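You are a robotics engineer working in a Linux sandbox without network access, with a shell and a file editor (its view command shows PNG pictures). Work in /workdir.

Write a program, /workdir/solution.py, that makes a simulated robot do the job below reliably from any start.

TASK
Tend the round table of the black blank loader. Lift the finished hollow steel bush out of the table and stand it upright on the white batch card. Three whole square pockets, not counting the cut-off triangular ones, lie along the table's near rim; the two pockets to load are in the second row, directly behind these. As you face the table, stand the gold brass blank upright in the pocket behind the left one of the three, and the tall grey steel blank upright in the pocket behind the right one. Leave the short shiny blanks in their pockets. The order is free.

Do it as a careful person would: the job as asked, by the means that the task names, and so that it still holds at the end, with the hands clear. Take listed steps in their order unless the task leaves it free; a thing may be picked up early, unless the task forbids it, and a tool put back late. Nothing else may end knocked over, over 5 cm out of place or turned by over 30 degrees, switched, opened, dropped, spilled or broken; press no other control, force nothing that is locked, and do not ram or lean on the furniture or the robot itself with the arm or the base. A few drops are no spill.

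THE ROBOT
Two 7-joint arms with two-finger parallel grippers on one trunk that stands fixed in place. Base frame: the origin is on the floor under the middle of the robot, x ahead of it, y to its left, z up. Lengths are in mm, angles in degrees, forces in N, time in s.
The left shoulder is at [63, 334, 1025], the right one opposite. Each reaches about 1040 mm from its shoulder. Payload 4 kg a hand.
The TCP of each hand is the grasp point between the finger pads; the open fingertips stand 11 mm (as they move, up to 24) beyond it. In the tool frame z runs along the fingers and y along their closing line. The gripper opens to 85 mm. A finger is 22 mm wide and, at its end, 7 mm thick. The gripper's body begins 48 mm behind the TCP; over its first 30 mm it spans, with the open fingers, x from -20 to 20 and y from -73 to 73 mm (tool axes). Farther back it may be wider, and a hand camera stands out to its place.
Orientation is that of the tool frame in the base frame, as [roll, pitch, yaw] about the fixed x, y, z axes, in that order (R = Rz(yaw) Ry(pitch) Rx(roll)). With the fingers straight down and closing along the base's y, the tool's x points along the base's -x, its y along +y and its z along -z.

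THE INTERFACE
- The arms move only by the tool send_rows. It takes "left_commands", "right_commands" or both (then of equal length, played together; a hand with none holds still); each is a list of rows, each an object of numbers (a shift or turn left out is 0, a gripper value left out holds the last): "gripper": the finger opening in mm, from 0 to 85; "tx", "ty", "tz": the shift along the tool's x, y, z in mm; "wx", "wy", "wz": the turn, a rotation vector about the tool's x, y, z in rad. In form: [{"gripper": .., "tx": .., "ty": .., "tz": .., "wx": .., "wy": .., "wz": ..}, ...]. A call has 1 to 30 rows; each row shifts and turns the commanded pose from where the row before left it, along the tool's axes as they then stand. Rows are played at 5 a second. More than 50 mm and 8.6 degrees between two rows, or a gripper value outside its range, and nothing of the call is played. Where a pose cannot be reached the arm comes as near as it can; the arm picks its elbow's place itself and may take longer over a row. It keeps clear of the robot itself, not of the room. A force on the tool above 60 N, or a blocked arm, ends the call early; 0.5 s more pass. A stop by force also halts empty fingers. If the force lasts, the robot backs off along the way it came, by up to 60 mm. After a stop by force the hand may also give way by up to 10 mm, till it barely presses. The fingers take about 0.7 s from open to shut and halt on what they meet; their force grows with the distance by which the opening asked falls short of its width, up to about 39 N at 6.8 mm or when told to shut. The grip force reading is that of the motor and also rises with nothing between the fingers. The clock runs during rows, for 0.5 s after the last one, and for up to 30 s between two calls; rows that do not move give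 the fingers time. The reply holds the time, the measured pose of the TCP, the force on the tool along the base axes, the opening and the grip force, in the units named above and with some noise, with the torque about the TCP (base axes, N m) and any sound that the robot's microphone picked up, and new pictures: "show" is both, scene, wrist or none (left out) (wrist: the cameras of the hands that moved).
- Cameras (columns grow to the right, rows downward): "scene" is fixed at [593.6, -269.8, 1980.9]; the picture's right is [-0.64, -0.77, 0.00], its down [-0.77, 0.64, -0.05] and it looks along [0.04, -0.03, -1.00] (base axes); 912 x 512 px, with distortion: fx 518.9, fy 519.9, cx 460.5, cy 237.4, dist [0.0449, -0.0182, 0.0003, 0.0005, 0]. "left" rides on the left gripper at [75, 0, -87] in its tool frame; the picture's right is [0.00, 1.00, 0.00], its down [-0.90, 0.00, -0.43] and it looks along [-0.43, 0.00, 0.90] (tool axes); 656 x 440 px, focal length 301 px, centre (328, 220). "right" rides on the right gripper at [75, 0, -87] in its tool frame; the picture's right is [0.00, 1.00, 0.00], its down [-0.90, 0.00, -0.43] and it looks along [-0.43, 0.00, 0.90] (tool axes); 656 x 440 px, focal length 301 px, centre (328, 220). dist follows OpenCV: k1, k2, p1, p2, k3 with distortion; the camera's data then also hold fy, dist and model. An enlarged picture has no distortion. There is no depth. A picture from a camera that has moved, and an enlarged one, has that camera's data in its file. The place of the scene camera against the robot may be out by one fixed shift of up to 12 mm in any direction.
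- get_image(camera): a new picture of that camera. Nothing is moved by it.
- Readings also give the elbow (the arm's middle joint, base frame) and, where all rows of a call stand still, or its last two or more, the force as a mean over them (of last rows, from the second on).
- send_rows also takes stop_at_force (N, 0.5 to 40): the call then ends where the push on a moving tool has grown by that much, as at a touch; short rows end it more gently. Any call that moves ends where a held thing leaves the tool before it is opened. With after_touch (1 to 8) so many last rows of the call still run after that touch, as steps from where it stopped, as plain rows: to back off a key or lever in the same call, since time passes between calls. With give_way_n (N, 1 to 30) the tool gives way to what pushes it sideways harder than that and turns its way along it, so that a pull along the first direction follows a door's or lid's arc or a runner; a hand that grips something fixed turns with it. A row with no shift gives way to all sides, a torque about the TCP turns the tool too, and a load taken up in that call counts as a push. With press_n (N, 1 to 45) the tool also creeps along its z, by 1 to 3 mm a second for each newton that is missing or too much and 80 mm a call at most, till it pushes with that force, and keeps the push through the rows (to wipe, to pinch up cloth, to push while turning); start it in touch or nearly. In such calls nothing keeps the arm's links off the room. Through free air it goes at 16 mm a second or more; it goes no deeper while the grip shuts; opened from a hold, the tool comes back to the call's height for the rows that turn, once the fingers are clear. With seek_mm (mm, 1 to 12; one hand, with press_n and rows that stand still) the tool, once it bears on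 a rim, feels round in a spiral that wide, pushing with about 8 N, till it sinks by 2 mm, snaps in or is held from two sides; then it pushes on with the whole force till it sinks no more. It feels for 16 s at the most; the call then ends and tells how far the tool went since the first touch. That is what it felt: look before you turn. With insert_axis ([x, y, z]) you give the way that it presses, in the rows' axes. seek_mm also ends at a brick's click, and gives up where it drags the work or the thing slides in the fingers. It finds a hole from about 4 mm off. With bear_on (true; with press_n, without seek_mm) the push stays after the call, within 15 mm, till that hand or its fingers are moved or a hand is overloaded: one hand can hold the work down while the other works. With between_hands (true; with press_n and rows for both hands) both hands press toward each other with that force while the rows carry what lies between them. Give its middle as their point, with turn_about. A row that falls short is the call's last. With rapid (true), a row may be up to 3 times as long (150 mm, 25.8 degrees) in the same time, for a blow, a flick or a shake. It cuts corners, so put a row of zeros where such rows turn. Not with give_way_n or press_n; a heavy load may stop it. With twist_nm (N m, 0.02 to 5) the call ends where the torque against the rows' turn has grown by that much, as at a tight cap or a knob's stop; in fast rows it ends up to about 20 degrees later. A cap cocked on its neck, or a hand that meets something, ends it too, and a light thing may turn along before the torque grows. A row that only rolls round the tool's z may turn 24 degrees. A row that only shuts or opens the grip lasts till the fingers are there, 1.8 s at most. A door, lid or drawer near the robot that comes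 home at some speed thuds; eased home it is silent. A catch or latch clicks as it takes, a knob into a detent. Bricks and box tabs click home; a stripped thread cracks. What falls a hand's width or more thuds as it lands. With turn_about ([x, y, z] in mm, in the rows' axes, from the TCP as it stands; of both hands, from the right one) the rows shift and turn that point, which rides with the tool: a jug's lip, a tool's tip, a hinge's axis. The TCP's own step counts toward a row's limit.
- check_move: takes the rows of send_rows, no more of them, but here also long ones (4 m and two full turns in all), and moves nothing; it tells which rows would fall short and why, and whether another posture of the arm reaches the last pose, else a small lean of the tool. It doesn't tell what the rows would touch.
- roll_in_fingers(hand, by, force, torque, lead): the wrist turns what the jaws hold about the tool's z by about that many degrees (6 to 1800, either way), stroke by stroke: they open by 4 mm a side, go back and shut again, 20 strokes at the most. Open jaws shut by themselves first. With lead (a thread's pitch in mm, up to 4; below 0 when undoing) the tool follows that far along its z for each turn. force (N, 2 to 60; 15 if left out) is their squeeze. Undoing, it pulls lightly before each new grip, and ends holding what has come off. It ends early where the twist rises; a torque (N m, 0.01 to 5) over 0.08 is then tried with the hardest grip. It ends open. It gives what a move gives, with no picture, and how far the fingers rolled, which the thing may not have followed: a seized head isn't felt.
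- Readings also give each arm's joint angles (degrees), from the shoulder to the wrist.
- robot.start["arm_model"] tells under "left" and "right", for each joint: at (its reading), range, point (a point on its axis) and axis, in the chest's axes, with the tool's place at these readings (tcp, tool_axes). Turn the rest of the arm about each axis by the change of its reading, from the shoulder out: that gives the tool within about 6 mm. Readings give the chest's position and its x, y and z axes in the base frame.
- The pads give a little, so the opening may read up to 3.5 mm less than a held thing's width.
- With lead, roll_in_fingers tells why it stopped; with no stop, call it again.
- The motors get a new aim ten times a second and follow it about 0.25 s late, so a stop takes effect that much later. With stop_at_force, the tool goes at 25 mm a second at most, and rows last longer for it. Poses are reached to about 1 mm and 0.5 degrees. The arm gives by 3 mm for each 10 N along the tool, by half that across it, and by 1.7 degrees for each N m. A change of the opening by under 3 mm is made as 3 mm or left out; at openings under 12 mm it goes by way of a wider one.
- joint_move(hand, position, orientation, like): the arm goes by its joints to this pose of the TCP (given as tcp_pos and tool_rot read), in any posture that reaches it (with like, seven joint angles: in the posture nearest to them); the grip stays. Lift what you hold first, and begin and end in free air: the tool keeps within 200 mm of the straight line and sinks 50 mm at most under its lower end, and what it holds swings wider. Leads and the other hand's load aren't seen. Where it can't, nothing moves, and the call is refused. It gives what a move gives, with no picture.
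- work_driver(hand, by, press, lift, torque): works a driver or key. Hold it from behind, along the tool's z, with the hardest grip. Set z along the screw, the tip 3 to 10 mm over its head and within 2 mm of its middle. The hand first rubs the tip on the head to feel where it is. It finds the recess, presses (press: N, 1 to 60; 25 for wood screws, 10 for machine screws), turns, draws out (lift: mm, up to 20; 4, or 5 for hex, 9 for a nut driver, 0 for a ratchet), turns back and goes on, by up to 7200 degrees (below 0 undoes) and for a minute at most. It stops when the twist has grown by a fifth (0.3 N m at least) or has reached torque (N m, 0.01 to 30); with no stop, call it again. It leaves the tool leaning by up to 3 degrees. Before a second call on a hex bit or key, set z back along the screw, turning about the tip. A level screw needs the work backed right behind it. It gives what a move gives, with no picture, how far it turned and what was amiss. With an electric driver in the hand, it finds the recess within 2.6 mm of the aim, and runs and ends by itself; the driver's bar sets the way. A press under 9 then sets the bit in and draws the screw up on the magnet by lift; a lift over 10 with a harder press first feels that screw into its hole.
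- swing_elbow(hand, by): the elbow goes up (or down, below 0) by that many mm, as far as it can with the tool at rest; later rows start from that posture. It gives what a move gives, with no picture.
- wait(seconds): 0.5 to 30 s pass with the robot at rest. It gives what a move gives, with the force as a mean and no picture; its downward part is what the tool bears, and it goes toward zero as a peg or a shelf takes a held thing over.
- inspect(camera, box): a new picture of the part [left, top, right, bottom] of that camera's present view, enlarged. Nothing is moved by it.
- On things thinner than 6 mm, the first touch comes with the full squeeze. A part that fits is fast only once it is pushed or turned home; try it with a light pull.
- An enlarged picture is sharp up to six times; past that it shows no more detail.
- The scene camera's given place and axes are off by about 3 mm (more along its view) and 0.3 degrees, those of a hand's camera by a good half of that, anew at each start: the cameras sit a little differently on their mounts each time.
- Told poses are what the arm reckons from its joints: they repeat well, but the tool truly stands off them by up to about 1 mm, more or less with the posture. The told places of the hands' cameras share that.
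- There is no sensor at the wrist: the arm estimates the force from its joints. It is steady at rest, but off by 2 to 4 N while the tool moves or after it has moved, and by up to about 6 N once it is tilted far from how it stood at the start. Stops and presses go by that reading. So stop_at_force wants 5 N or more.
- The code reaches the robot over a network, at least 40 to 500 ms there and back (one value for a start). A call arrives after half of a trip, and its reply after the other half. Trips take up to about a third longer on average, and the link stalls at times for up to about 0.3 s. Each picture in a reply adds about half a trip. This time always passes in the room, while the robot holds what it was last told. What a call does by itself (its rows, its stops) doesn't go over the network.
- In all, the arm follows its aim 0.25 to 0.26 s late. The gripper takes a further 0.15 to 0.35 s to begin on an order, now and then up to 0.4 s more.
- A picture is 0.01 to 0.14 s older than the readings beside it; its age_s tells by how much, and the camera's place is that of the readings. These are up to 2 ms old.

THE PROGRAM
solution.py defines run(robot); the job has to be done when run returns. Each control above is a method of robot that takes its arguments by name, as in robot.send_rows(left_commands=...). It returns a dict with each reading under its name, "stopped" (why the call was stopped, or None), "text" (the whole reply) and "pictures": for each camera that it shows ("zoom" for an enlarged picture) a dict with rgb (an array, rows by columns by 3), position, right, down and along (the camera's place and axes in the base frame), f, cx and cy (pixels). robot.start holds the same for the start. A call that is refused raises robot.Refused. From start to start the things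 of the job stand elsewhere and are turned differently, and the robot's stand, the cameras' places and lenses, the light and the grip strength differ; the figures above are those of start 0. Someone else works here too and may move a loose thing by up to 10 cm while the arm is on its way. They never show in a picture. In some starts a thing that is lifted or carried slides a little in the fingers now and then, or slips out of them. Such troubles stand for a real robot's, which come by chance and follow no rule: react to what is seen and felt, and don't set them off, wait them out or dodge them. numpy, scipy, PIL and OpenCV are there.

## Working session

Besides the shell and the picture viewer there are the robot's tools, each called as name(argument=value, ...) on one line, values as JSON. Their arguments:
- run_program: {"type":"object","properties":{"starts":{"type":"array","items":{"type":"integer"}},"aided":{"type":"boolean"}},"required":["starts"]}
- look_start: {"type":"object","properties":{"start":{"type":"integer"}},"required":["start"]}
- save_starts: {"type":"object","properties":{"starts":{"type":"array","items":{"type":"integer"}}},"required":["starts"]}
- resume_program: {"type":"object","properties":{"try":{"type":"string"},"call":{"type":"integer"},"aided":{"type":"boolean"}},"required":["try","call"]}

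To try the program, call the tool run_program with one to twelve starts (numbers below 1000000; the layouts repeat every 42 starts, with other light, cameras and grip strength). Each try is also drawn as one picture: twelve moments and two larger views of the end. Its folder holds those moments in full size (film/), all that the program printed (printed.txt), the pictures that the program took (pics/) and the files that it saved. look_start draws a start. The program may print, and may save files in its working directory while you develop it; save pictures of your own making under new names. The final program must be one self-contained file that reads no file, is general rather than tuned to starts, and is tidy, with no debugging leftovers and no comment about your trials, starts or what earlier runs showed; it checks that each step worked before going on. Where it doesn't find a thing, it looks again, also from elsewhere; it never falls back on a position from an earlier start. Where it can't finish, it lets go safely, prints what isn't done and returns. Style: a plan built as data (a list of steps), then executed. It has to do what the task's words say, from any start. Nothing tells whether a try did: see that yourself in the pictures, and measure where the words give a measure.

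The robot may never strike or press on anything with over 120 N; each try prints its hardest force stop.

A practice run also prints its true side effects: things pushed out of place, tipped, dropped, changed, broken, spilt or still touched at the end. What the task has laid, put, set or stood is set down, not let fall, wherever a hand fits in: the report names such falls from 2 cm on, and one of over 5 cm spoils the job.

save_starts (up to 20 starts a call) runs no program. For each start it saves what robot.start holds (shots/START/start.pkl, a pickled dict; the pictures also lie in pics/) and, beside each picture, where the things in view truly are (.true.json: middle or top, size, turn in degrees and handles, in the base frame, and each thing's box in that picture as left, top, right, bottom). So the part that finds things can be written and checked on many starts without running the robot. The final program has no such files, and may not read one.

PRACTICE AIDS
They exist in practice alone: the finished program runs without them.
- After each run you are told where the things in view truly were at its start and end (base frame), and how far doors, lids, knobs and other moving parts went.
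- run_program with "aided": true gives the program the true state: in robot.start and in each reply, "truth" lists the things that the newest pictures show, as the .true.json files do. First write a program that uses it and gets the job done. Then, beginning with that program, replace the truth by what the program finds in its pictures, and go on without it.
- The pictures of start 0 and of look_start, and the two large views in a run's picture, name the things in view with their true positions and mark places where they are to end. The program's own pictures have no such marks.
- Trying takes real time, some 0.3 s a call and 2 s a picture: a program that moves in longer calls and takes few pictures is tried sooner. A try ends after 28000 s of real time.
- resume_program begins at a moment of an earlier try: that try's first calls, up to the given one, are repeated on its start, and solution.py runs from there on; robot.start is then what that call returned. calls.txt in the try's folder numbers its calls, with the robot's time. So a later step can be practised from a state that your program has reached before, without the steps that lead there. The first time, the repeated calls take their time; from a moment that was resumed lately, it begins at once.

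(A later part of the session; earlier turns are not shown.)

run_program(starts=[24,0,2,5,7,8,11,12,17,28,9,13], aided=true)

```text
start 24: the program ran to its end; ended at 438 s after 295 calls; force stops 0; side effects: none; picture: runs/010_start24/film.png
truly, at the start (base frame, mm): turned bush middle [739.0, -265.0, 932.0], turned 0.0 degrees; batch card middle [574.0, 139.0, 821.0], turned 34.0 degrees; steel blank middle [570.0, 241.0, 850.0], turned 0.0 degrees; second loading pocket top [757.0, -452.0, 916.0], turned -180.0 degrees; brass blank middle [555.0, 304.0, 860.0], turned -107.0 degrees; first loading pocket top [757.0, -268.0, 916.0], turned -180.0 degrees
truly, at the end (base frame, mm): turned bush middle [573.0, 140.0, 842.0], turned 35.0 degrees; batch card middle [574.0, 139.0, 821.0], turned 34.0 degrees; steel blank middle [748.0, -452.0, 945.0], turned -108.0 degrees; second loading pocket top [757.0, -452.0, 916.0], turned -180.0 degrees; brass blank middle [746.0, -268.0, 955.0], turned -103.0 degrees; first loading pocket top [757.0, -268.0, 916.0], turned -180.0 degrees

start 0: the program ran to its end; ended at 2552 s after 684 calls; force stops 0; side effects: bush tipped; bush was dropped, not set down; picture: runs/010_start0/film.png
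truly, at the start (base frame, mm): turned bush middle [739.0, -265.0, 932.0], turned 0.0 degrees; batch card middle [570.0, 37.0, 821.0], turned 90.0 degrees; steel blank middle [576.0, 154.0, 850.0], turned 87.0 degrees; second loading pocket top [757.0, -452.0, 916.0], turned -180.0 degrees; brass blank middle [573.0, 232.0, 860.0], turned -13.0 degrees; first loading pocket top [757.0, -268.0, 916.0], turned -180.0 degrees
truly, at the end (base frame, mm): turned bush middle [513.0, -193.0, 838.0], turned 79.0 degrees; batch card middle [570.0, 37.0, 821.0], turned 90.0 degrees; steel blank middle [749.0, -451.0, 945.0], turned 30.0 degrees; second loading pocket top [757.0, -452.0, 916.0], turned -180.0 degrees; brass blank middle [747.0, -271.0, 955.0], turned -20.0 degrees; first loading pocket top [757.0, -268.0, 916.0], turned -180.0 degrees
Not done: bush to the card

start 2: the program ran to its end; ended at 1023 s after 617 calls; force stops 0; side effects: none; picture: runs/010_start2/film.png
truly, at the start (base frame, mm): turned bush middle [739.0, -265.0, 932.0], turned 0.0 degrees; batch card middle [570.0, 51.0, 821.0], turned 90.0 degrees; steel blank middle [577.0, 146.0, 850.0], turned 126.0 degrees; second loading pocket top [757.0, -452.0, 916.0], turned -180.0 degrees; brass blank middle [568.0, 267.0, 860.0], turned -140.0 degrees; first loading pocket top [757.0, -268.0, 916.0], turned -180.0 degrees
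truly, at the end (base frame, mm): turned bush middle [568.0, 56.0, 842.0], turned -38.0 degrees; batch card middle [569.0, 52.0, 821.0], turned 90.0 degrees; steel blank middle [747.0, -450.0, 945.0], turned 9.0 degrees; second loading pocket top [757.0, -452.0, 916.0], turned -180.0 degrees; brass blank middle [726.0, -281.0, 952.0], turned -169.0 degrees; first loading pocket top [757.0, -268.0, 916.0], turned -180.0 degrees
Not done: brass blank to the left pocket

start 5: the program ran to its end; ended at 546 s after 311 calls; force stops 0; side effects: none; picture: runs/010_start5/film.png
truly, at the start (base frame, mm): turned bush middle [739.0, -215.0, 932.0], turned 0.0 degrees; batch card middle [570.0, 95.0, 821.0], turned 90.0 degrees; steel blank middle [558.0, 193.0, 850.0], turned 71.0 degrees; second loading pocket top [757.0, -402.0, 916.0], turned -180.0 degrees; brass blank middle [539.0, 355.0, 860.0], turned -112.0 degrees; first loading pocket top [757.0, -218.0, 916.0], turned -180.0 degrees
truly, at the end (base frame, mm): turned bush middle [572.0, 95.0, 842.0], turned -21.0 degrees; batch card middle [571.0, 91.0, 821.0], turned 90.0 degrees; steel blank middle [749.0, -400.0, 945.0], turned 25.0 degrees; second loading pocket top [757.0, -402.0, 916.0], turned -180.0 degrees; brass blank middle [747.0, -216.0, 955.0], turned -95.0 degrees; first loading pocket top [757.0, -218.0, 916.0], turned -180.0 degrees

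start 7: the program ran to its end; ended at 371 s after 262 calls; force stops 0; side effects: none; picture: runs/010_start7/film.png
truly, at the start (base frame, mm): turned bush middle [739.0, -265.0, 932.0], turned 0.0 degrees; batch card middle [570.0, 98.0, 821.0], turned 90.0 degrees; steel blank middle [587.0, 258.0, 850.0], turned -3.0 degrees; second loading pocket top [757.0, -452.0, 916.0], turned -180.0 degrees; brass blank middle [601.0, 367.0, 860.0], turned -22.0 degrees; first loading pocket top [757.0, -268.0, 916.0], turned -180.0 degrees
truly, at the end (base frame, mm): turned bush middle [568.0, 98.0, 842.0], turned -3.0 degrees; batch card middle [570.0, 98.0, 821.0], turned 90.0 degrees; steel blank middle [749.0, -453.0, 945.0], turned -70.0 degrees; second loading pocket top [757.0, -452.0, 916.0], turned -180.0 degrees; brass blank middle [743.0, -267.0, 954.0], turned -21.0 degrees; first loading pocket top [757.0, -268.0, 916.0], turned -180.0 degrees

start 8: the program ran to its end; ended at 362 s after 252 calls; force stops 0; side effects: none; picture: runs/010_start8/film.png
truly, at the start (base frame, mm): turned bush middle [739.0, -265.0, 932.0], turned 0.0 degrees; batch card middle [566.0, 167.0, 821.0], turned -14.0 degrees; steel blank middle [570.0, 253.0, 850.0], turned 0.0 degrees; second loading pocket top [757.0, -452.0, 916.0], turned -180.0 degrees; brass blank middle [561.0, 329.0, 860.0], turned 142.0 degrees; first loading pocket top [757.0, -268.0, 916.0], turned -180.0 degrees
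truly, at the end (base frame, mm): turned bush middle [563.0, 166.0, 842.0], turned -10.0 degrees; batch card middle [566.0, 156.0, 821.0], turned -8.0 degrees; steel blank middle [750.0, -449.0, 945.0], turned -34.0 degrees; second loading pocket top [757.0, -452.0, 916.0], turned -180.0 degrees; brass blank middle [746.0, -268.0, 955.0], turned 140.0 degrees; first loading pocket top [757.0, -268.0, 916.0], turned -180.0 degrees

start 11: the program ran to its end; ended at 381 s after 215 calls; force stops 0; side effects: none; picture: runs/010_start11/film.png
truly, at the start (base frame, mm): turned bush middle [789.0, -215.0, 932.0], turned 0.0 degrees; batch card middle [672.0, 185.0, 821.0], turned 105.0 degrees; steel blank middle [630.0, 347.0, 850.0], turned 43.0 degrees; second loading pocket top [807.0, -402.0, 916.0], turned -180.0 degrees; brass blank middle [620.0, 430.0, 860.0], turned 0.0 degrees; first loading pocket top [807.0, -218.0, 916.0], turned -180.0 degrees
truly, at the end (base frame, mm): turned bush middle [671.0, 185.0, 842.0], turned 10.0 degrees; batch card middle [672.0, 185.0, 821.0], turned 105.0 degrees; steel blank middle [799.0, -400.0, 945.0], turned 4.0 degrees; second loading pocket top [807.0, -402.0, 916.0], turned -180.0 degrees; brass blank middle [798.0, -217.0, 955.0], turned -10.0 degrees; first loading pocket top [807.0, -218.0, 916.0], turned -180.0 degrees

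start 12: the program ran to its end; ended at 368 s after 228 calls; force stops 0; side effects: none; picture: runs/010_start12/film.png
truly, at the start (base frame, mm): turned bush middle [739.0, -265.0, 932.0], turned 0.0 degrees; batch card middle [560.0, 151.0, 821.0], turned -2.0 degrees; steel blank middle [583.0, 275.0, 850.0], turned -36.0 degrees; second loading pocket top [757.0, -452.0, 916.0], turned -180.0 degrees; brass blank middle [568.0, 430.0, 860.0], turned -75.0 degrees; first loading pocket top [757.0, -268.0, 916.0], turned -180.0 degrees
truly, at the end (base frame, mm): turned bush middle [565.0, 152.0, 842.0], turned -9.0 degrees; batch card middle [560.0, 151.0, 821.0], turned -2.0 degrees; steel blank middle [751.0, -452.0, 946.0], turned -106.0 degrees; second loading pocket top [757.0, -452.0, 916.0], turned -180.0 degrees; brass blank middle [748.0, -269.0, 955.0], turned -84.0 degrees; first loading pocket top [757.0, -268.0, 916.0], turned -180.0 degrees

start 17: the program ran to its end; ended at 390 s after 260 calls; force stops 0; side effects: none; picture: runs/010_start17/film.png
truly, at the start (base frame, mm): turned bush middle [789.0, -215.0, 932.0], turned 0.0 degrees; batch card middle [663.0, 198.0, 821.0], turned -66.0 degrees; steel blank middle [638.0, 321.0, 850.0], turned 170.0 degrees; second loading pocket top [807.0, -402.0, 916.0], turned -180.0 degrees; brass blank middle [634.0, 404.0, 860.0], turned 102.0 degrees; first loading pocket top [807.0, -218.0, 916.0], turned -180.0 degrees
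truly, at the end (base frame, mm): turned bush middle [662.0, 198.0, 842.0], turned -1.0 degrees; batch card middle [663.0, 198.0, 821.0], turned -66.0 degrees; steel blank middle [800.0, -401.0, 946.0], turned 123.0 degrees; second loading pocket top [807.0, -402.0, 916.0], turned -180.0 degrees; brass blank middle [800.0, -218.0, 956.0], turned 97.0 degrees; first loading pocket top [807.0, -218.0, 916.0], turned -180.0 degrees

start 28: the program ran to its end; ended at 512 s after 317 calls; force stops 0; side effects: none; picture: runs/010_start28/film.png
truly, at the start (base frame, mm): turned bush middle [739.0, -215.0, 932.0], turned 0.0 degrees; batch card middle [562.0, 188.0, 821.0], turned 2.0 degrees; steel blank middle [574.0, 298.0, 850.0], turned -138.0 degrees; second loading pocket top [757.0, -402.0, 916.0], turned -180.0 degrees; brass blank middle [558.0, 361.0, 860.0], turned 175.0 degrees; first loading pocket top [757.0, -218.0, 916.0], turned -180.0 degrees
truly, at the end (base frame, mm): turned bush middle [560.0, 190.0, 842.0], turned -18.0 degrees; batch card middle [562.0, 188.0, 821.0], turned 1.0 degrees; steel blank middle [747.0, -401.0, 945.0], turned 123.0 degrees; second loading pocket top [757.0, -402.0, 916.0], turned -180.0 degrees; brass blank middle [742.0, -213.0, 954.0], turned 30.0 degrees; first loading pocket top [757.0, -218.0, 916.0], turned -180.0 degrees

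start 9: the program ran to its end; ended at 340 s after 217 calls; force stops 0; side effects: none; picture: runs/010_start9/film.png
truly, at the start (base frame, mm): turned bush middle [739.0, -315.0, 932.0], turned 0.0 degrees; batch card middle [586.0, 71.0, 821.0], turned -57.0 degrees; steel blank middle [562.0, 187.0, 850.0], turned -54.0 degrees; second loading pocket top [757.0, -502.0, 916.0], turned -180.0 degrees; brass blank middle [553.0, 401.0, 860.0], turned -94.0 degrees; first loading pocket top [757.0, -318.0, 916.0], turned -180.0 degrees
truly, at the end (base frame, mm): turned bush middle [586.0, 69.0, 842.0], turned 10.0 degrees; batch card middle [586.0, 71.0, 821.0], turned -57.0 degrees; steel blank middle [750.0, -501.0, 946.0], turned -99.0 degrees; second loading pocket top [757.0, -502.0, 916.0], turned -180.0 degrees; brass blank middle [747.0, -317.0, 955.0], turned -104.0 degrees; first loading pocket top [757.0, -318.0, 916.0], turned -180.0 degrees

start 13: the program ran to its end; ended at 328 s after 207 calls; force stops 0; side effects: none; picture: runs/010_start13/film.png
truly, at the start (base frame, mm): turned bush middle [739.0, -265.0, 932.0], turned 0.0 degrees; batch card middle [569.0, -4.0, 821.0], turned 90.0 degrees; steel blank middle [576.0, 177.0, 850.0], turned -120.0 degrees; second loading pocket top [757.0, -452.0, 916.0], turned -180.0 degrees; brass blank middle [556.0, 259.0, 860.0], turned 173.0 degrees; first loading pocket top [757.0, -268.0, 916.0], turned -180.0 degrees
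truly, at the end (base frame, mm): turned bush middle [568.0, -6.0, 842.0], turned 10.0 degrees; batch card middle [569.0, -4.0, 821.0], turned 90.0 degrees; steel blank middle [751.0, -451.0, 946.0], turned 175.0 degrees; second loading pocket top [757.0, -452.0, 916.0], turned -180.0 degrees; brass blank middle [747.0, -268.0, 955.0], turned 163.0 degrees; first loading pocket top [757.0, -268.0, 916.0], turned -180.0 degrees
```

```bash
cd /workdir && python lg.py runs/010_* | cut -c1-160
```

```text
== runs/010_start0
  39.9 CHOSE steel blank right up [-182.5 513.6 -96. ] [ 0. -92. 0.] 12.3
  89.4  #53 [-209.   -40.7   34.3] az -40 ln 56 F [ 0.9 -0.5 -2.9] STOP  the held thing left the tool; the 
  93.0 PRINT steel blank to the right pocket: the steel blank slipped out of the fingers
 111.7 CHOSE steel blank right up [-203.7 -45. -96. ] [ 0. -92. 0.] 9.1
 123.0 MOVED steel blank [-204. -44. -66.] [-206. -13. -66.] 0 24.0
 124.4 MOVED steel blank [-206. -13. -66.] [-208. 30. -66.] 0 24.0
 126.3 CHOSE steel blank right up [-207.8 30.1 -96. ] [ 0. -92. 0.] 11.7
 168.4 CHOSE bush right up [-14. 93.5 -3.8] [-203. -25. -96.] 14.2
 196.3  held pic 46 0.91 d [  2.8  -0.  -10.6] ang 0.0 #122 at [-139.5  134.1   36.2] [-0.8 -0.  -8.9] tilt 15/15
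 202.3  #128 [-193.8  131.8   48. ] az 43 ln 56 F [ 0.7 -2.1 -1.7] STOP  the held thing left the tool; the 
 205.5 PRINT bush to the ledge: the bush slipped out of the fingers
 368.5 CHOSE bush right down [-146.6 41.1 -2.3] [-203. 50. -96.] 14.7
 397.5 FORCED flipped [127.6, -39.7, 130.0, 75.8, -2.8, 71.1, 107.6]
 418.2 FORCED flipped [131.5, -37.0, 138.6, 75.8, -8.8, 71.4, 112.3]
 432.1 PRINT bush to the ledge: no hand has a clear way with the bush
 596.2 CHOSE bush right down [-147. 40.6 -2.4] [-203. 50. -96.] 14.7
 624.5 FORCED flipped [137.1, -34.2, 150.7, 76.0, -17.0, 72.8, 118.5]
 644.5 FORCED flipped [129.5, -38.2, 134.3, 75.9, -5.5, 71.3, 109.6]
 657.7 PRINT bush to the ledge: no hand has a clear way with the bush
 739.9 PRINT bush to the ledge: no hand has a clear way with the bush
 899.2 PRINT bush to the ledge: the bush was not found
 899.2 CHOSE brass blank right up [-184.3 591.5 -96. ] [ 0. 92. 0.] 8.4
 971.3 MOVED turned bush [-242. 176. -78.] [-245. 171. -78.] 96 89.0
 981.6  held pic 98 0.87 d [-1.7  0.3 -5.9] ang 0.0 #309 at [-94.  122.3  43.8] [-4.8 -0.5 -4.9] tilt 15/15
1143.4 CHOSE bush right down [-146.3 40.8 -2.2] [-203. 50. -96.] 14.7
1168.2 FORCED flipped [127.0, -38.8, 130.2, 77.3, -3.3, 69.6, 107.6]
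1190.0 FORCED flipped [129.0, -37.4, 135.2, 77.1, -7.3, 70.3, 110.9]
1203.8 PRINT bush to the card: the bush is not where it was
1351.8 CHOSE bush right down [-147.3 40.5 -2.5] [-203. 50. -96.] 14.8
1375.8 FORCED flipped [128.2, -39.5, 130.8, 75.3, -2.8, 71.7, 107.5]
1396.7 FORCED flipped [132.1, -37.3, 139.0, 75.0, -8.6, 72.4, 112.2]
1410.2 PRINT bush to the card: no hand has a clear way with the bush
1484.7 PRINT bush to the card: no hand has a clear way with the bush
1635.9 CHOSE bush right down [-148.3 39.3 -2.7] [-203. 50. -96.] 15.2
1661.5 FORCED flipped [137.4, -34.9, 150.3, 74.9, -16.1, 73.9, 122.0]
1682.0 FORCED flipped [130.4, -37.6, 136.5, 75.4, -6.9, 71.8, 114.7]
1694.6 PRINT bush to the card: the bush is not where it was
1829.5 CHOSE bush right down [-147.1 40.5 -2.4] [-203. 50. -96.] 14.8
1853.7 FORCED flipped [128.1, -39.9, 130.0, 75.0, -2.1, 71.9, 107.2]
1879.3 FORCED flipped [130.9, -37.8, 136.7, 75.0, -6.6, 72.2, 111.0]
1892.0 PRINT bush to the card: the bush is not where it was
2035.3 PRINT bush to the card: the bush was not found
2245.0 PRINT bush to the card: the bush was not found
2464.6 PRINT bush to the card: the bush was not found
2552.1 PRINT Not done: bush to the card
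   swings 39 qmin [ -78.  -45.  -58.   75. -161.  -78. -176.] qmax [137.  55. 172. 139. 126. 102. 165.]
   steel blank [ -0.2 -91. 30.1] 15 brass blank [ 0.4 89. 40.3] 15 bush [ -57. -230. 17.] 96
== runs/010_start11
  41.5 CHOSE steel blank right up [-178.8 655.5 -96. ] [ 0. -92. 0.] 12.5
 126.2 CHOSE bush right up [-12.2 94.9 -3.3] [-203. -25. -96.] 10.0
 175.8 CHOSE brass blank left up [-188.5 739.6 -96. ] [ 0. 92. 0.] 9.7
 257.6 CHOSE bush left up [-203.8 -23.7 -96. ] [-136.6 493. -94. ] 7.0
 264.2 MOVED turned bush [-203. -23. -76.] [-222. -109. -76.] 0 0.0
 268.0 CHOSE bush right up [-222. -112.2 -96. ] [-136.6 493. -94. ] 8.7
   swings 3 qmin [ -66.  -47.  -24.   67. -160.  -69. -122.] qmax [ 61.  63.  40. 133. 129.  51. 172.]
   steel blank [ -0.2 -90. 30.1] 15 brass blank [ 1.4 93. 40. ] 15 bush [-1. 0. 21.] 0
== runs/010_start12
  42.2 CHOSE steel blank right up [-176.9 635.6 -96. ] [ 0. -92. 0.] 13.2
  97.9  held pic 18 0.93 d [ -7.3   0.5 -11.5] ang 0.5 #48 at [-207.8  143.8  -37.7] [ -9.9  -0.1 -12.5] tilt 0/0
 105.5 CHOSE steel blank right up [-209.5 143.5 -96. ] [ 0. -92. 0.] 12.4
 150.8 CHOSE bush right up [-13.3 95.2 -3.6] [-203. -25. -96.] 14.4
 178.9  held pic 45 0.94 d [-1.7 -0.1 -2.7] ang 3.2 #106 at [-98.2 122.1  46. ] [-4.8  0.  -2.6] tilt 13/15
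 204.5 CHOSE brass blank left up [-187.1 792.1 -96. ] [ 0. 92. 0.] 11.9
 293.3 CHOSE bush left up [-202.1 -26.2 -96. ] [-193.6 512.9 -94. ] 10.3
   swings 2 qmin [ -72.  -32.  -62.   70.  -97.  -76. -120.] qmax [ 65.  63.  36. 138. 140.  51.  46.]
   steel blank [ 2. -92. 30.5] 15 brass blank [ 1.4 91. 40. ] 15 bush [ 5. 1. 21.] 0
== runs/010_start13
  40.7 CHOSE steel blank right up [-182.2 536. -96. ] [ 0. -92. 0.] 12.4
 118.6 CHOSE bush right up [-11.8 96.1 -3.2] [-203. -25. -96.] 14.4
 166.7 CHOSE brass blank right up [-199.6 622.2 -96. ] [ 0. 92. 0.] 8.6
 230.5 CHOSE bush left up [-202.5 -25.1 -96. ] [-189.9 354.6 -94. ] 8.6
   swings 4 qmin [ -70.  -45.  -82.   73. -152.  -64. -123.] qmax [ 58.  63.  40. 140. 130. 103. 175.]
   steel blank [ 2. -91. 30.5] 15 brass blank [ 0.4 92. 40.3] 15 bush [-1. -2. 21.] 0
== runs/010_start17
  39.2 CHOSE steel blank right up [-172.9 632.4 -96. ] [ 0. -92. 0.] 11.1
  61.4 MOVED steel blank [-169. 631. -66.] [-99. 645. -66.] 0 159.0
  64.5 CHOSE steel blank right up [-99.3 644.1 -96. ] [ 0. -92. 0.] 23.1
  77.8 FORCED fell short
  79.3 FORCED fell short
  81.3  #37 [-106.4  635.8  -52.7] az 50 ln 63 F [ 0.6 -2.1  0.8] STOP  the arm was blocked; the commanded
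  83.0 FORCED fell short
  84.6 FORCED fell short
  86.3 FORCED fell short
  89.5 FORCED fell short
  89.5  held pic 17 0.81 d [-1.4  0.7 -4.8] ang 0.7 #47 at [-127.1  612.7  -18.1] [-0.3 -0.1 -0.4] tilt 2/2
  89.5 PRINT steel blank to the right pocket: the steel blank did not get to its place
 126.8 CHOSE steel blank right up [-128.6 619.3 -96. ] [ 0. -92. 0.] 12.7
 201.7 CHOSE bush right up [-13.1 93.9 -3.5] [-203. -25. -96.] 9.7
 242.9 CHOSE brass blank left up [-171.8 712.2 -96. ] [ 0. 92. 0.] 9.7
 264.9 CHOSE brass blank left up [-177.9 716.9 -96. ] [ 0. 92. 0.] 9.7
 319.8 CHOSE bush left up [-202.3 -24.6 -96. ] [-148.2 509.5 -94. ] 7.5
   swings 2 qmin [ -89.  -36.  -33.   56. -163.  -73. -122.] qmax [ 59.  70.  35. 133. 130.  51. 167.]
   steel blank [ 1. -91. 30.8] 15 brass blank [ 3.6 92. 40.4] 15 bush [-1. 0. 21.] 0
== runs/010_start2
  36.5 CHOSE steel blank right up [-182.6 503.8 -96. ] [ 0. -92. 0.] 12.1
  86.0  held pic 19 0.96 d [ -8.9   1.2 -11.9] ang 0.2 #49 at [-208.3   17.   -39.8] [-10.7   1.4 -12.6] tilt 0/0
  92.6 CHOSE steel blank right up [-209.5 19.8 -96. ] [ 0. -92. 0.] 11.3
 122.8  held pic 31 0.92 d [-12.8  -0.2  -9.9] ang 0.5 #76 at [-103.3  -48.2   49.7] [-13.7   0.8  -9.4] tilt 14/15
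 141.2 CHOSE bush right up [-12.4 95. -3.3] [-203. -25. -96.] 14.5
 187.6 CHOSE brass blank right up [-188.4 626.2 -96. ] [ 0. 92. 0.] 8.6
 238.0  held pic 76 0.52 d [-23.6   0.1 -47.2] ang 0.0 #172 at [-22.7  89.2  65.7] [-25.2   0.7 -24.7] tilt 30/15
 238.0 PRINT brass blank to the left pocket: there is no clear way on with the brass blank
 305.9 PRINT brass blank to the left pocket: the brass blank was not found
 305.9 CHOSE bush left up [-202.1 -24. -96. ] [-186.5 413.9 -94. ] 8.6
 349.6  held pic 90 0.92 d [ 11.5   0.2 -11.2] ang 1.3 #227 at [-206.7  157.7  -56.1] [ 12.8   1.6 -11.2] tilt 0/0
 356.0 CHOSE bush left up [-195.7 145.3 -96. ] [-186.5 413.9 -94. ] 5.0
 368.7  held pic 98 0.93 d [  9.1  -0.2 -13.3] ang 1.0 #244 at [-205.9  233.6  -55.3] [  9.8   1.  -12.1] tilt 0/0
 372.1 FORCED fell short
 377.3 FORCED fell short
 377.3 CHOSE bush left up [-196.1 221.4 -96. ] [-186.5 413.9 -94. ] 4.5
 471.2 CHOSE bush left up [-185.8 410.5 -96. ] [-203. -25. -96.] 8.7
 527.5 FORCED fell short
 532.7 FORCED fell short
 605.3 PRINT brass blank to the left pocket: the brass blank was not found
 605.3 CHOSE bush right up [-203.2 -27. -96. ] [-186.5 414.2 -94. ] 11.6
 644.0  held pic 151 0.93 d [-14.3  -0.2  -9.9] ang 0.5 #399 at [-207.7  238.   -55.2] [-14.4   0.2 -10.3] tilt 0/0
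 650.7 CHOSE bush right up [-213.3 231.8 -96. ] [-186.5 411.6 -94. ] 7.0
 748.6 CHOSE bush left up [-188.6 407.7 -96. ] [-203. -25. -96.] 8.6
 783.1  held pic 178 0.86 d [ 0.7  0.  -7.6] ang 0.0 #479 at [-190.5  410.5  -57.1] [ 2.3  0.6 -8.2] tilt 0/0
 789.6 CHOSE bush left up [-187.8 404.4 -96. ] [-203. -25. -96.] 8.6
 819.8 FORCED fell short
 825.1 FORCED fell short
 899.1 PRINT brass blank to the left pocket: the brass blank was not found
 899.1 CHOSE bush right up [-202.9 -26.4 -96. ] [-187.6 415.4 -94. ] 11.6
1022.9 PRINT Not done: brass blank to the left pocket
   swings 20 qmin [-157.  -51. -137.   71. -164.  -82. -133.] qmax [134.  64. 171. 142. 138.  88. 176.]
   steel blank [ -2.2 -90. 30.6] 15 brass blank [-20.6 79. 42.8] 31 bush [-1. 4. 21.] 0
== runs/010_start24
  39.3 CHOSE steel blank right up [-186.1 599.1 -96. ] [ 0. -92. 0.] 13.9
  61.9 MOVED steel blank [-187. 601. -66.] [-101. 615. -66.] 0 0.0
  65.1 CHOSE steel blank right up [-101.1 614.5 -96. ] [ 0. -92. 0.] 14.1
  82.6  held pic 11 0.93 d [  1.4   0.1 -13.1] ang 1.2 #35 at [-136.7  578.8  -41.1] [  0.7  -0.  -13.3] tilt 0/1
  84.2 FORCED fell short
  90.1 FORCED fell short
  90.1 CHOSE steel blank right up [-131.3 583.3 -96. ] [ 0. -92. 0.] 13.1
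 128.0  held pic 29 0.88 d [ -8.5   0.4 -11.6] ang 0.5 #72 at [-208.    32.8  -43.3] [-10.6  -0.  -11. ] tilt 0/0
 134.9 CHOSE steel blank right up [-209.9 34.1 -96. ] [ 0. -92. 0.] 11.7
 150.7  #91 [-206.5  -41.8   34.8] az -40 ln 56 F [-0.7 -1.1  2.9] STOP  the held thing left the tool; the 
 154.2 PRINT steel blank to the right pocket: the steel blank slipped out of the fingers
 168.4 CHOSE steel blank right up [-210.7 -49.5 -96. ] [ 0. -92. 0.] 9.2
 214.1 CHOSE bush right up [-12.8 93.8 -3.4] [-203. -25. -96.] 14.3
 248.6  held pic 67 0.96 d [-0.8  0.2 -6.8] ang 1.0 #160 at [-207.6   45.   -42.2] [-2.  -0.1 -7.3] tilt 1/0
 252.9  #164 [-207.3  -28.5  -33.3] az 35 ln 55 F [-2.  -1.2  0.6] STOP  the held thing left the tool; the 
 256.4 PRINT bush to the ledge: the bush slipped out of the fingers
 270.4 CHOSE brass blank right up [-201.6 664.3 -96. ] [ 0. 92. 0.] 8.6
 313.3  held pic 83 0.86 d [ -0.4   0.3 -10.9] ang 0.5 #203 at [-207.5  281.5  -41.9] [ -2.4   0.  -12.4] tilt 0/0
 319.8 CHOSE brass blank right up [-203.8 285.7 -96. ] [ 0. 92. 0.] 8.5
 369.3 CHOSE bush right up [-179.9 -25.1 -96. ] [-183.1 499.8 -94. ] 25.8
   swings 3 qmin [ -69.  -41.  -39.   82. -139.  -70. -121.] qmax [ 91.  61.  53. 140. 128.  66. 143.]
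   steel blank [ -1.2 -92. 30.3] 15 brass blank [-0.5 92. 40.5] 15 bush [-1. 1. 21.] 0
== runs/010_start28
  42.6 CHOSE steel blank right up [-181.2 605.7 -96. ] [ 0. -92. 0.] 14.0
 126.3 CHOSE bush left up [-13.1 93.2 -3.5] [-203. -25. -96.] 7.8
 181.3  held pic 36 0.84 d [  3.   -0.6 -12.5] ang 0.7 #96 at [-80.9 112.5  50. ] [-3.1  0.4 -9.6] tilt 15/15
 199.9 FORCED fell short
 205.6 FORCED fell short
 205.6 CHOSE bush left up [-205.8 140.2 -96. ] [-203. -25. -96.] 3.7
 231.5 CHOSE brass blank left up [-197.8 669.4 -96. ] [ 0. 92. 0.] 9.9
 277.3  #167 [-210.5  145.3   36.1] az -45 ln 63 F [-2.6  0.5  0.2] STOP the held thing left the tool; the c
 279.3 MOVED brass blank [-181. 219. -81.] [-223. 441. -81.] 90 101.0
 281.8 MOVED brass blank [-223. 441. -81.] [-217. 407. -81.] 90 -79.0
 281.8 PRINT brass blank to the left pocket: the brass blank slipped out of the fingers
 310.1 CHOSE brass blank left down [-175.6 414.5 -81. ] [-203. 425. -96.] 10.9
 357.7 CHOSE brass blank left up [-202. 421.9 -96. ] [ 0. 92. 0.] 7.4
 422.2 CHOSE bush left up [-205.4 -22.1 -96. ] [-193.2 493.4 -94. ] 8.4
 437.7  held pic 106 0.93 d [  6.8  -0.2 -11.6] ang 0.2 #270 at [-209.1   72.2  -55.6] [  1.9   0.7 -11.7] tilt 0/0
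 444.8 CHOSE bush left up [-200.1 63. -96. ] [-193.2 493.4 -94. ] 7.4
   swings 7 qmin [ -73.  -35. -107.   75. -160.  -75. -116.] qmax [ 57.  62.  35. 145. 140. 103. 170.]
   steel blank [ -2.2 -91. 30.6] 15 brass blank [-4.7 97. 40.6] 165 bush [-2. 2. 21.] 0
== runs/010_start5
  41.5 CHOSE steel blank right up [-198.8 500. -96. ] [ 0. -92. 0.] 11.8
  59.6 MOVED steel blank [-199. 503. -66.] [-175. 504. -66.] 0 70.0
  61.2 MOVED steel blank [-175. 504. -66.] [-100. 508. -66.] 0 70.0
  63.6 CHOSE steel blank right up [-100.5 508.9 -96. ] [ 0. -92. 0.] 12.8
  92.5 MOVED batch card [-187. 405. -95.] [-186. 401. -95.] 0 90.0
  92.5  held pic 15 0.76 d [ 0.2 -0.4 -9.9] ang 0.2 #42 at [-209.6  371.2  -41.3] [ -1.2  -0.6 -11. ] tilt 0/0
  99.8 CHOSE steel blank right up [-202.6 374.7 -96. ] [ 0. -92. 0.] 11.5
 124.3  held pic 26 0.95 d [-0.7  0.7 -8.7] ang 0.7 #65 at [-208.5  205.   -41.8] [-2.3  0.  -6.6] tilt 1/0
 132.4 CHOSE steel blank right up [-203.3 207.6 -96. ] [ 0. -92. 0.] 12.0
 181.4 CHOSE bush left up [-13.5 94.5 -3.6] [-203. -25. -96.] 7.9
 268.1 CHOSE brass blank left up [-219.3 664. -96. ] [ 0. 92. 0.] 10.0
 325.1  #189 [-161.7  143.2   35. ] az -45 ln 63 F [ 1.4 -1.9 -1.7] STOP the held thing left the tool; the c
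 329.0 PRINT brass blank to the left pocket: the brass blank slipped out of the fingers
 363.3 CHOSE brass blank right up [-173.4 144.1 -96. ] [ 0. 92. 0.] 7.3
 420.2 CHOSE bush left up [-201.7 -21.7 -96. ] [-186.1 401.1 -94. ] 7.3
 465.2  held pic 102 0.93 d [ 11.5  -0.3 -11.2] ang 0.7 #263 at [-206.7   71.7  -55.9] [  9.7   0.7 -11.5] tilt 0/0
 473.0 CHOSE bush left up [-195.9 59.1 -96. ] [-186.1 401.1 -94. ] 6.2
   swings 7 qmin [ -74.  -38. -107.   78. -162.  -76. -111.] qmax [ 70.  61.  35. 145. 135.  57. 167.]
   steel blank [ -0.2 -90. 30.1] 15 brass blank [ 0.4 94. 40.3] 15 bush [ 1. 4. 21.] 0
== runs/010_start7
  37.8 CHOSE steel blank right up [-168.4 618.5 -96. ] [ 0. -92. 0.] 13.1
 114.5 CHOSE bush right up [-13.4 93.7 -3.6] [-203. -25. -96.] 14.6
 133.1  held pic 35 0.95 d [-1.9  0.2 -5.8] ang 0.2 #85 at [-47.6  86.8  59. ] [-2.1 -0.2 -5.9] tilt 14/15
 160.6 CHOSE bush left up [-203.8 135.9 -96. ] [-203. -25. -96.] 6.4
 196.6  held pic 52 0.95 d [ -1.3   0.  -13.4] ang 0.2 #126 at [-207.4  -20.1  -54.4] [ -3.7  -1.1 -12.9] tilt 0/0
 198.3 FORCED fell short
 203.6 FORCED fell short
 203.6 CHOSE brass blank left up [-157.5 721.1 -96. ] [ 0. 92. 0.] 11.0
 223.1  held pic 60 0.77 d [  0.7   0.3 -11.8] ang 1.0 #145 at [-208.2  656.6  -42.3] [ -1.6   1.9 -12. ] tilt 0/0
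 229.2 CHOSE brass blank left up [-204. 650.1 -96. ] [ 0. 92. 0.] 10.7
 284.5 CHOSE bush left up [-204.3 -24.1 -96. ] [-186.5 454.8 -94. ] 9.0
 299.3  held pic 91 0.94 d [ 11.3   0.1 -15.2] ang 0.7 #210 at [-207.8   70.   -53.3] [  7.7  -0.1 -14.1] tilt 0/0
 302.7 FORCED fell short
 308.6 FORCED fell short
 308.6 CHOSE bush left up [-194.9 56.7 -96. ] [-186.5 454.8 -94. ] 6.9
   swings 2 qmin [ -69.  -32.  -51.   70.  -81.  -64. -122.] qmax [ 67.  63.  35. 141. 140.  51.  66.]
   steel blank [ -0.2 -93. 30.1] 15 brass blank [-3.7 93. 40.3] 15 bush [-2. 0. 21.] 0
== runs/010_start8
  40.1 CHOSE steel blank right up [-190.6 610.6 -96. ] [ 0. -92. 0.] 12.9
  63.5 MOVED steel blank [-187. 613. -66.] [-100. 584. -66.] 0 6.0
  66.5 CHOSE steel blank right up [-101.3 584.2 -96. ] [ 0. -92. 0.] 13.1
  83.5 MOVED batch card [-191. 527. -95.] [-191. 518. -93.] 4 -11.0
  83.5  held pic 12 0.85 d [  0.5   0.1 -14.5] ang 0.5 #37 at [-136.5  550.4  -39.6] [ -5.9  -0.2 -13.7] tilt 4/0
  85.4  held pic 13 0.90 d [-2.6 -0.2  2.2] ang 4.5 #39 at [-137.1  549.2  -39.9] [-6.6  0.4  2. ] tilt 5/1 STOP  the 
  87.4 MOVED batch card [-191. 519. -91.] [-191. 518. -95.] 0 -11.0
  93.3 CHOSE steel blank right up [-132.6 558. -96. ] [ 0. -92. 0.] 12.7
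 108.7 MOVED batch card [-191. 516. -90.] [-191. 516. -95.] 0 -8.0
 108.7  held pic 20 0.83 d [-1.1 -1.2  1.5] ang 3.7 #55 at [-139.2  556.7  -46.1] [-3.7  0.7 -0.4] tilt 5/0
 141.5  held pic 35 0.93 d [-1.1  0.3 -5.7] ang 0.2 #85 at [-153.2  -42.6   32.3] [-4.3  0.2 -3.9] tilt 15/15
 161.5 CHOSE bush right up [-12.9 94.7 -3.5] [-203. -25. -96.] 14.3
 207.2 CHOSE brass blank right up [-195.9 689.1 -96. ] [ 0. 92. 0.] 9.0
 225.9  held pic 65 0.83 d [ 10.8  -0.1 -14.9] ang 1.2 #150 at [-206.9  598.8  -40.5] [  7.4   0.8 -13.9] tilt 0/1
 229.2  #154 [-207.1  598.5  -40.9] az 45 ln 65 F [-3.6 -2.3 13.8] 
 229.2 FORCED fell short
 234.5 FORCED fell short
 234.5 CHOSE brass blank right up [-195.8 611.7 -96. ] [ 0. 92. 0.] 8.4
 289.3 CHOSE bush right up [-201.7 -22.4 -96. ] [-194.4 525.6 -94. ] 10.8
   swings 3 qmin [ -47.  -38.  -14.   78. -167.  -62.  -28.] qmax [ 94.  58.  83. 135.  97. 103. 172.]
   steel blank [ 0.7 -89. 29.8] 15 brass blank [-0.5 92. 40.5] 15 bush [-3. 10. 21.] 0
== runs/010_start9
  42.0 CHOSE steel blank right up [-196. 594.6 -96. ] [ 0. -92. 0.] 12.4
  66.3 MOVED steel blank [-195. 597. -66.] [-146. 616. -66.] 0 -54.0
  69.6 CHOSE steel blank right up [-148.5 613.1 -96. ] [ 0. -92. 0.] 12.7
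 142.4 CHOSE bush right up [-13.2 94.4 -3.5] [-203. -25. -96.] 14.0
 192.7 CHOSE brass blank right up [-204.6 807.2 -96. ] [ 0. 92. 0.] 11.9
 268.2 CHOSE bush right up [-202.5 -25.2 -96. ] [-171.9 478.4 -94. ] 10.9
   swings 3 qmin [-69. -37. -36.  70. -55. -67. -60.] qmax [ 71.  63.  37. 138. 103.  58.  39.]
   steel blank [ 1. -91. 30.8] 15 brass blank [ 0.4 93. 40.3] 15 bush [ 0. -2. 21.] 0
```

```bash
cd /workdir && ls && wc -l src/*.py && cat mk.sh && cat src/1_head.py
```

```text
a1.py
a2.py
base.py
e1.py
e2.py
e3.py
e4.py
ed.py
ev.py
f1.py
f2.py
g1.py
g2.py
g3.py
lg.py
lg.sh
mk.sh
pics
runs
sh.py
shots
sol.py
solution.py
sq.py
src
src_008
start0
t1.py
t2.py
t3.py
th.py
tl.py
u.py
v
  121 src/1_head.py
  301 src/2_vision.py
  327 src/3_plan.py
  540 src/4_job.py
   82 src/9_dev.py
 1371 total
cd /workdir; cat src/[1-4]*.py > sol.py; if [ "$1" = final ]; then cp sol.py solution.py; else cat sol.py src/9_dev.py $1 > solution.py; fi
"""Tend the blank loader: the bush goes onto the batch card, two blanks go into their pockets.

Lengths are in mm and angles in degrees. Once the loader is found, everything is reckoned in the
loader frame: its origin is on the floor of the middle pocket of the second row, x points level
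into the loader, y to the left and z up. A part's pose is its foot, with z along its axis.
"""
from collections import namedtuple
from contextlib import suppress
from functools import lru_cache
from itertools import product

import cv2
import numpy as np
from scipy.ndimage import map_coordinates
from scipy.spatial.transform import Rotation

Part = namedtuple("Part", "name radius height bore flange gold")
STEEL = Part("steel blank", 20.0, 60.0, 0.0, 20.0, False)
BRASS = Part("brass blank", 15.0, 80.0, 0.0, 15.0, True)
BUSH = Part("bush", 16.0, 40.0, 10.3, 19.5, False)
CHAMFER = 0.8

# The loader's build. The round table slopes toward the robot; a grid plate with a pin on each
# crossing stands over its floor. A level ledge runs in front of it, a curved guard round its sides.
POCKET_HEIGHT = 916.0
SLOPE = 15.0
PITCH, POCKET_HALF = 92.0, 29.0
PLATE_TOP, PIN_TOP, PIN_RADIUS = 18.0, 34.0, 7.0
RIM_CENTRE, RIM_OUTER, RIM_INNER = 414.0, 576.0, 531.0
LEDGE_TOP, LEDGE_FRONT, LEDGE_RIGHT, LEDGE_LEFT = -96.0, -255.0, -668.0, 859.0
GUARD_CENTRE, GUARD_RADIUS = 464.0, 686.0
POSTS, POST_RADIUS = ((-132.0, 338.0), (-5.0, -490.0)), 16.0
CARD_HALF, CARD_THICKNESS = np.array([63.5, 38.0]), 2.0
UP = np.array([0.0, 0.0, 1.0])


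# ---------------------------------------------------------------- geometry

def unit(vectors):
    return vectors / np.maximum(np.linalg.norm(vectors, axis=-1, keepdims=True), 1e-9)


def turn(axes, degrees):
    return Rotation.from_euler(axes, degrees, degrees=True).as_matrix()


def frame(origin=(0.0, 0.0, 0.0), axes=np.eye(3)):
    pose = np.eye(4)
    pose[:3, :3], pose[:3, 3] = axes, origin
    return pose


def apply(pose, points):
    return np.asarray(points, float) @ pose[:3, :3].T + pose[:3, 3]


def inverse(pose):
    return frame(-pose[:3, :3].T @ pose[:3, 3], pose[:3, :3].T)


def angle_between(a, b):
    return np.degrees(np.arccos(np.clip(np.sum(unit(a) * unit(b), axis=-1), -1.0, 1.0)))


def standing(foot, axis=UP):
    """The pose at this foot whose z is tipped the shortest way onto the axis."""
    tip = unit(np.cross(UP, axis)) * np.radians(angle_between(UP, axis))
    return frame(foot, Rotation.from_rotvec(tip).as_matrix())


def righted(pose, height):
    """The pose tipped upright the shortest way, with its foot at this height."""
    return frame((*pose[:2, 3], height), standing(pose[:3, 3], pose[:3, 2])[:3, :3].T @ pose[:3, :3])


def rotation_from(a, b):
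    return Rotation.from_matrix(a[:3, :3].T @ b[:3, :3]).as_rotvec()


def blend(a, b, share):
    return frame(a[:3, 3] + share * (b - a)[:3, 3],
                 a[:3, :3] @ Rotation.from_rotvec(share * rotation_from(a, b)).as_matrix())


def apart(a, b, distance, angle):
    """How far two poses are apart, in units of the given distance or angle, whichever makes more."""
    return max(np.linalg.norm((b - a)[:3, 3]) / distance, np.degrees(np.linalg.norm(rotation_from(a, b))) / angle)


def between(a, b, distance, angle):
    """Evenly spaced poses from just after a up to b."""
    count = max(1, int(np.ceil(apart(a, b, distance, angle))))
    return [blend(a, b, (index + 1) / count) for index in range(count)]


def lattice(*ranges):
    return np.stack(np.meshgrid(*ranges, indexing="ij"), -1).reshape(-1, len(ranges)).astype(float)


TABLE = frame(axes=turn("y", -SLOPE))
TABLE_UP = TABLE[:3, 2]


def on_table(points):
    """Loader coordinates as table coordinates: uphill, left, and height over the pockets' floor."""
    return np.asarray(points) @ TABLE[:3, :3]


def rim_distance(table_points):
    return np.hypot(table_points[..., 0] - RIM_CENTRE, table_points[..., 1])


def guard_distance(points):
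    return np.hypot(points[..., 0] - GUARD_CENTRE, points[..., 1])


def off_grid(values):
    """Offset from the nearest pocket's middle."""
    return values - PITCH * np.round(values / PITCH)
```

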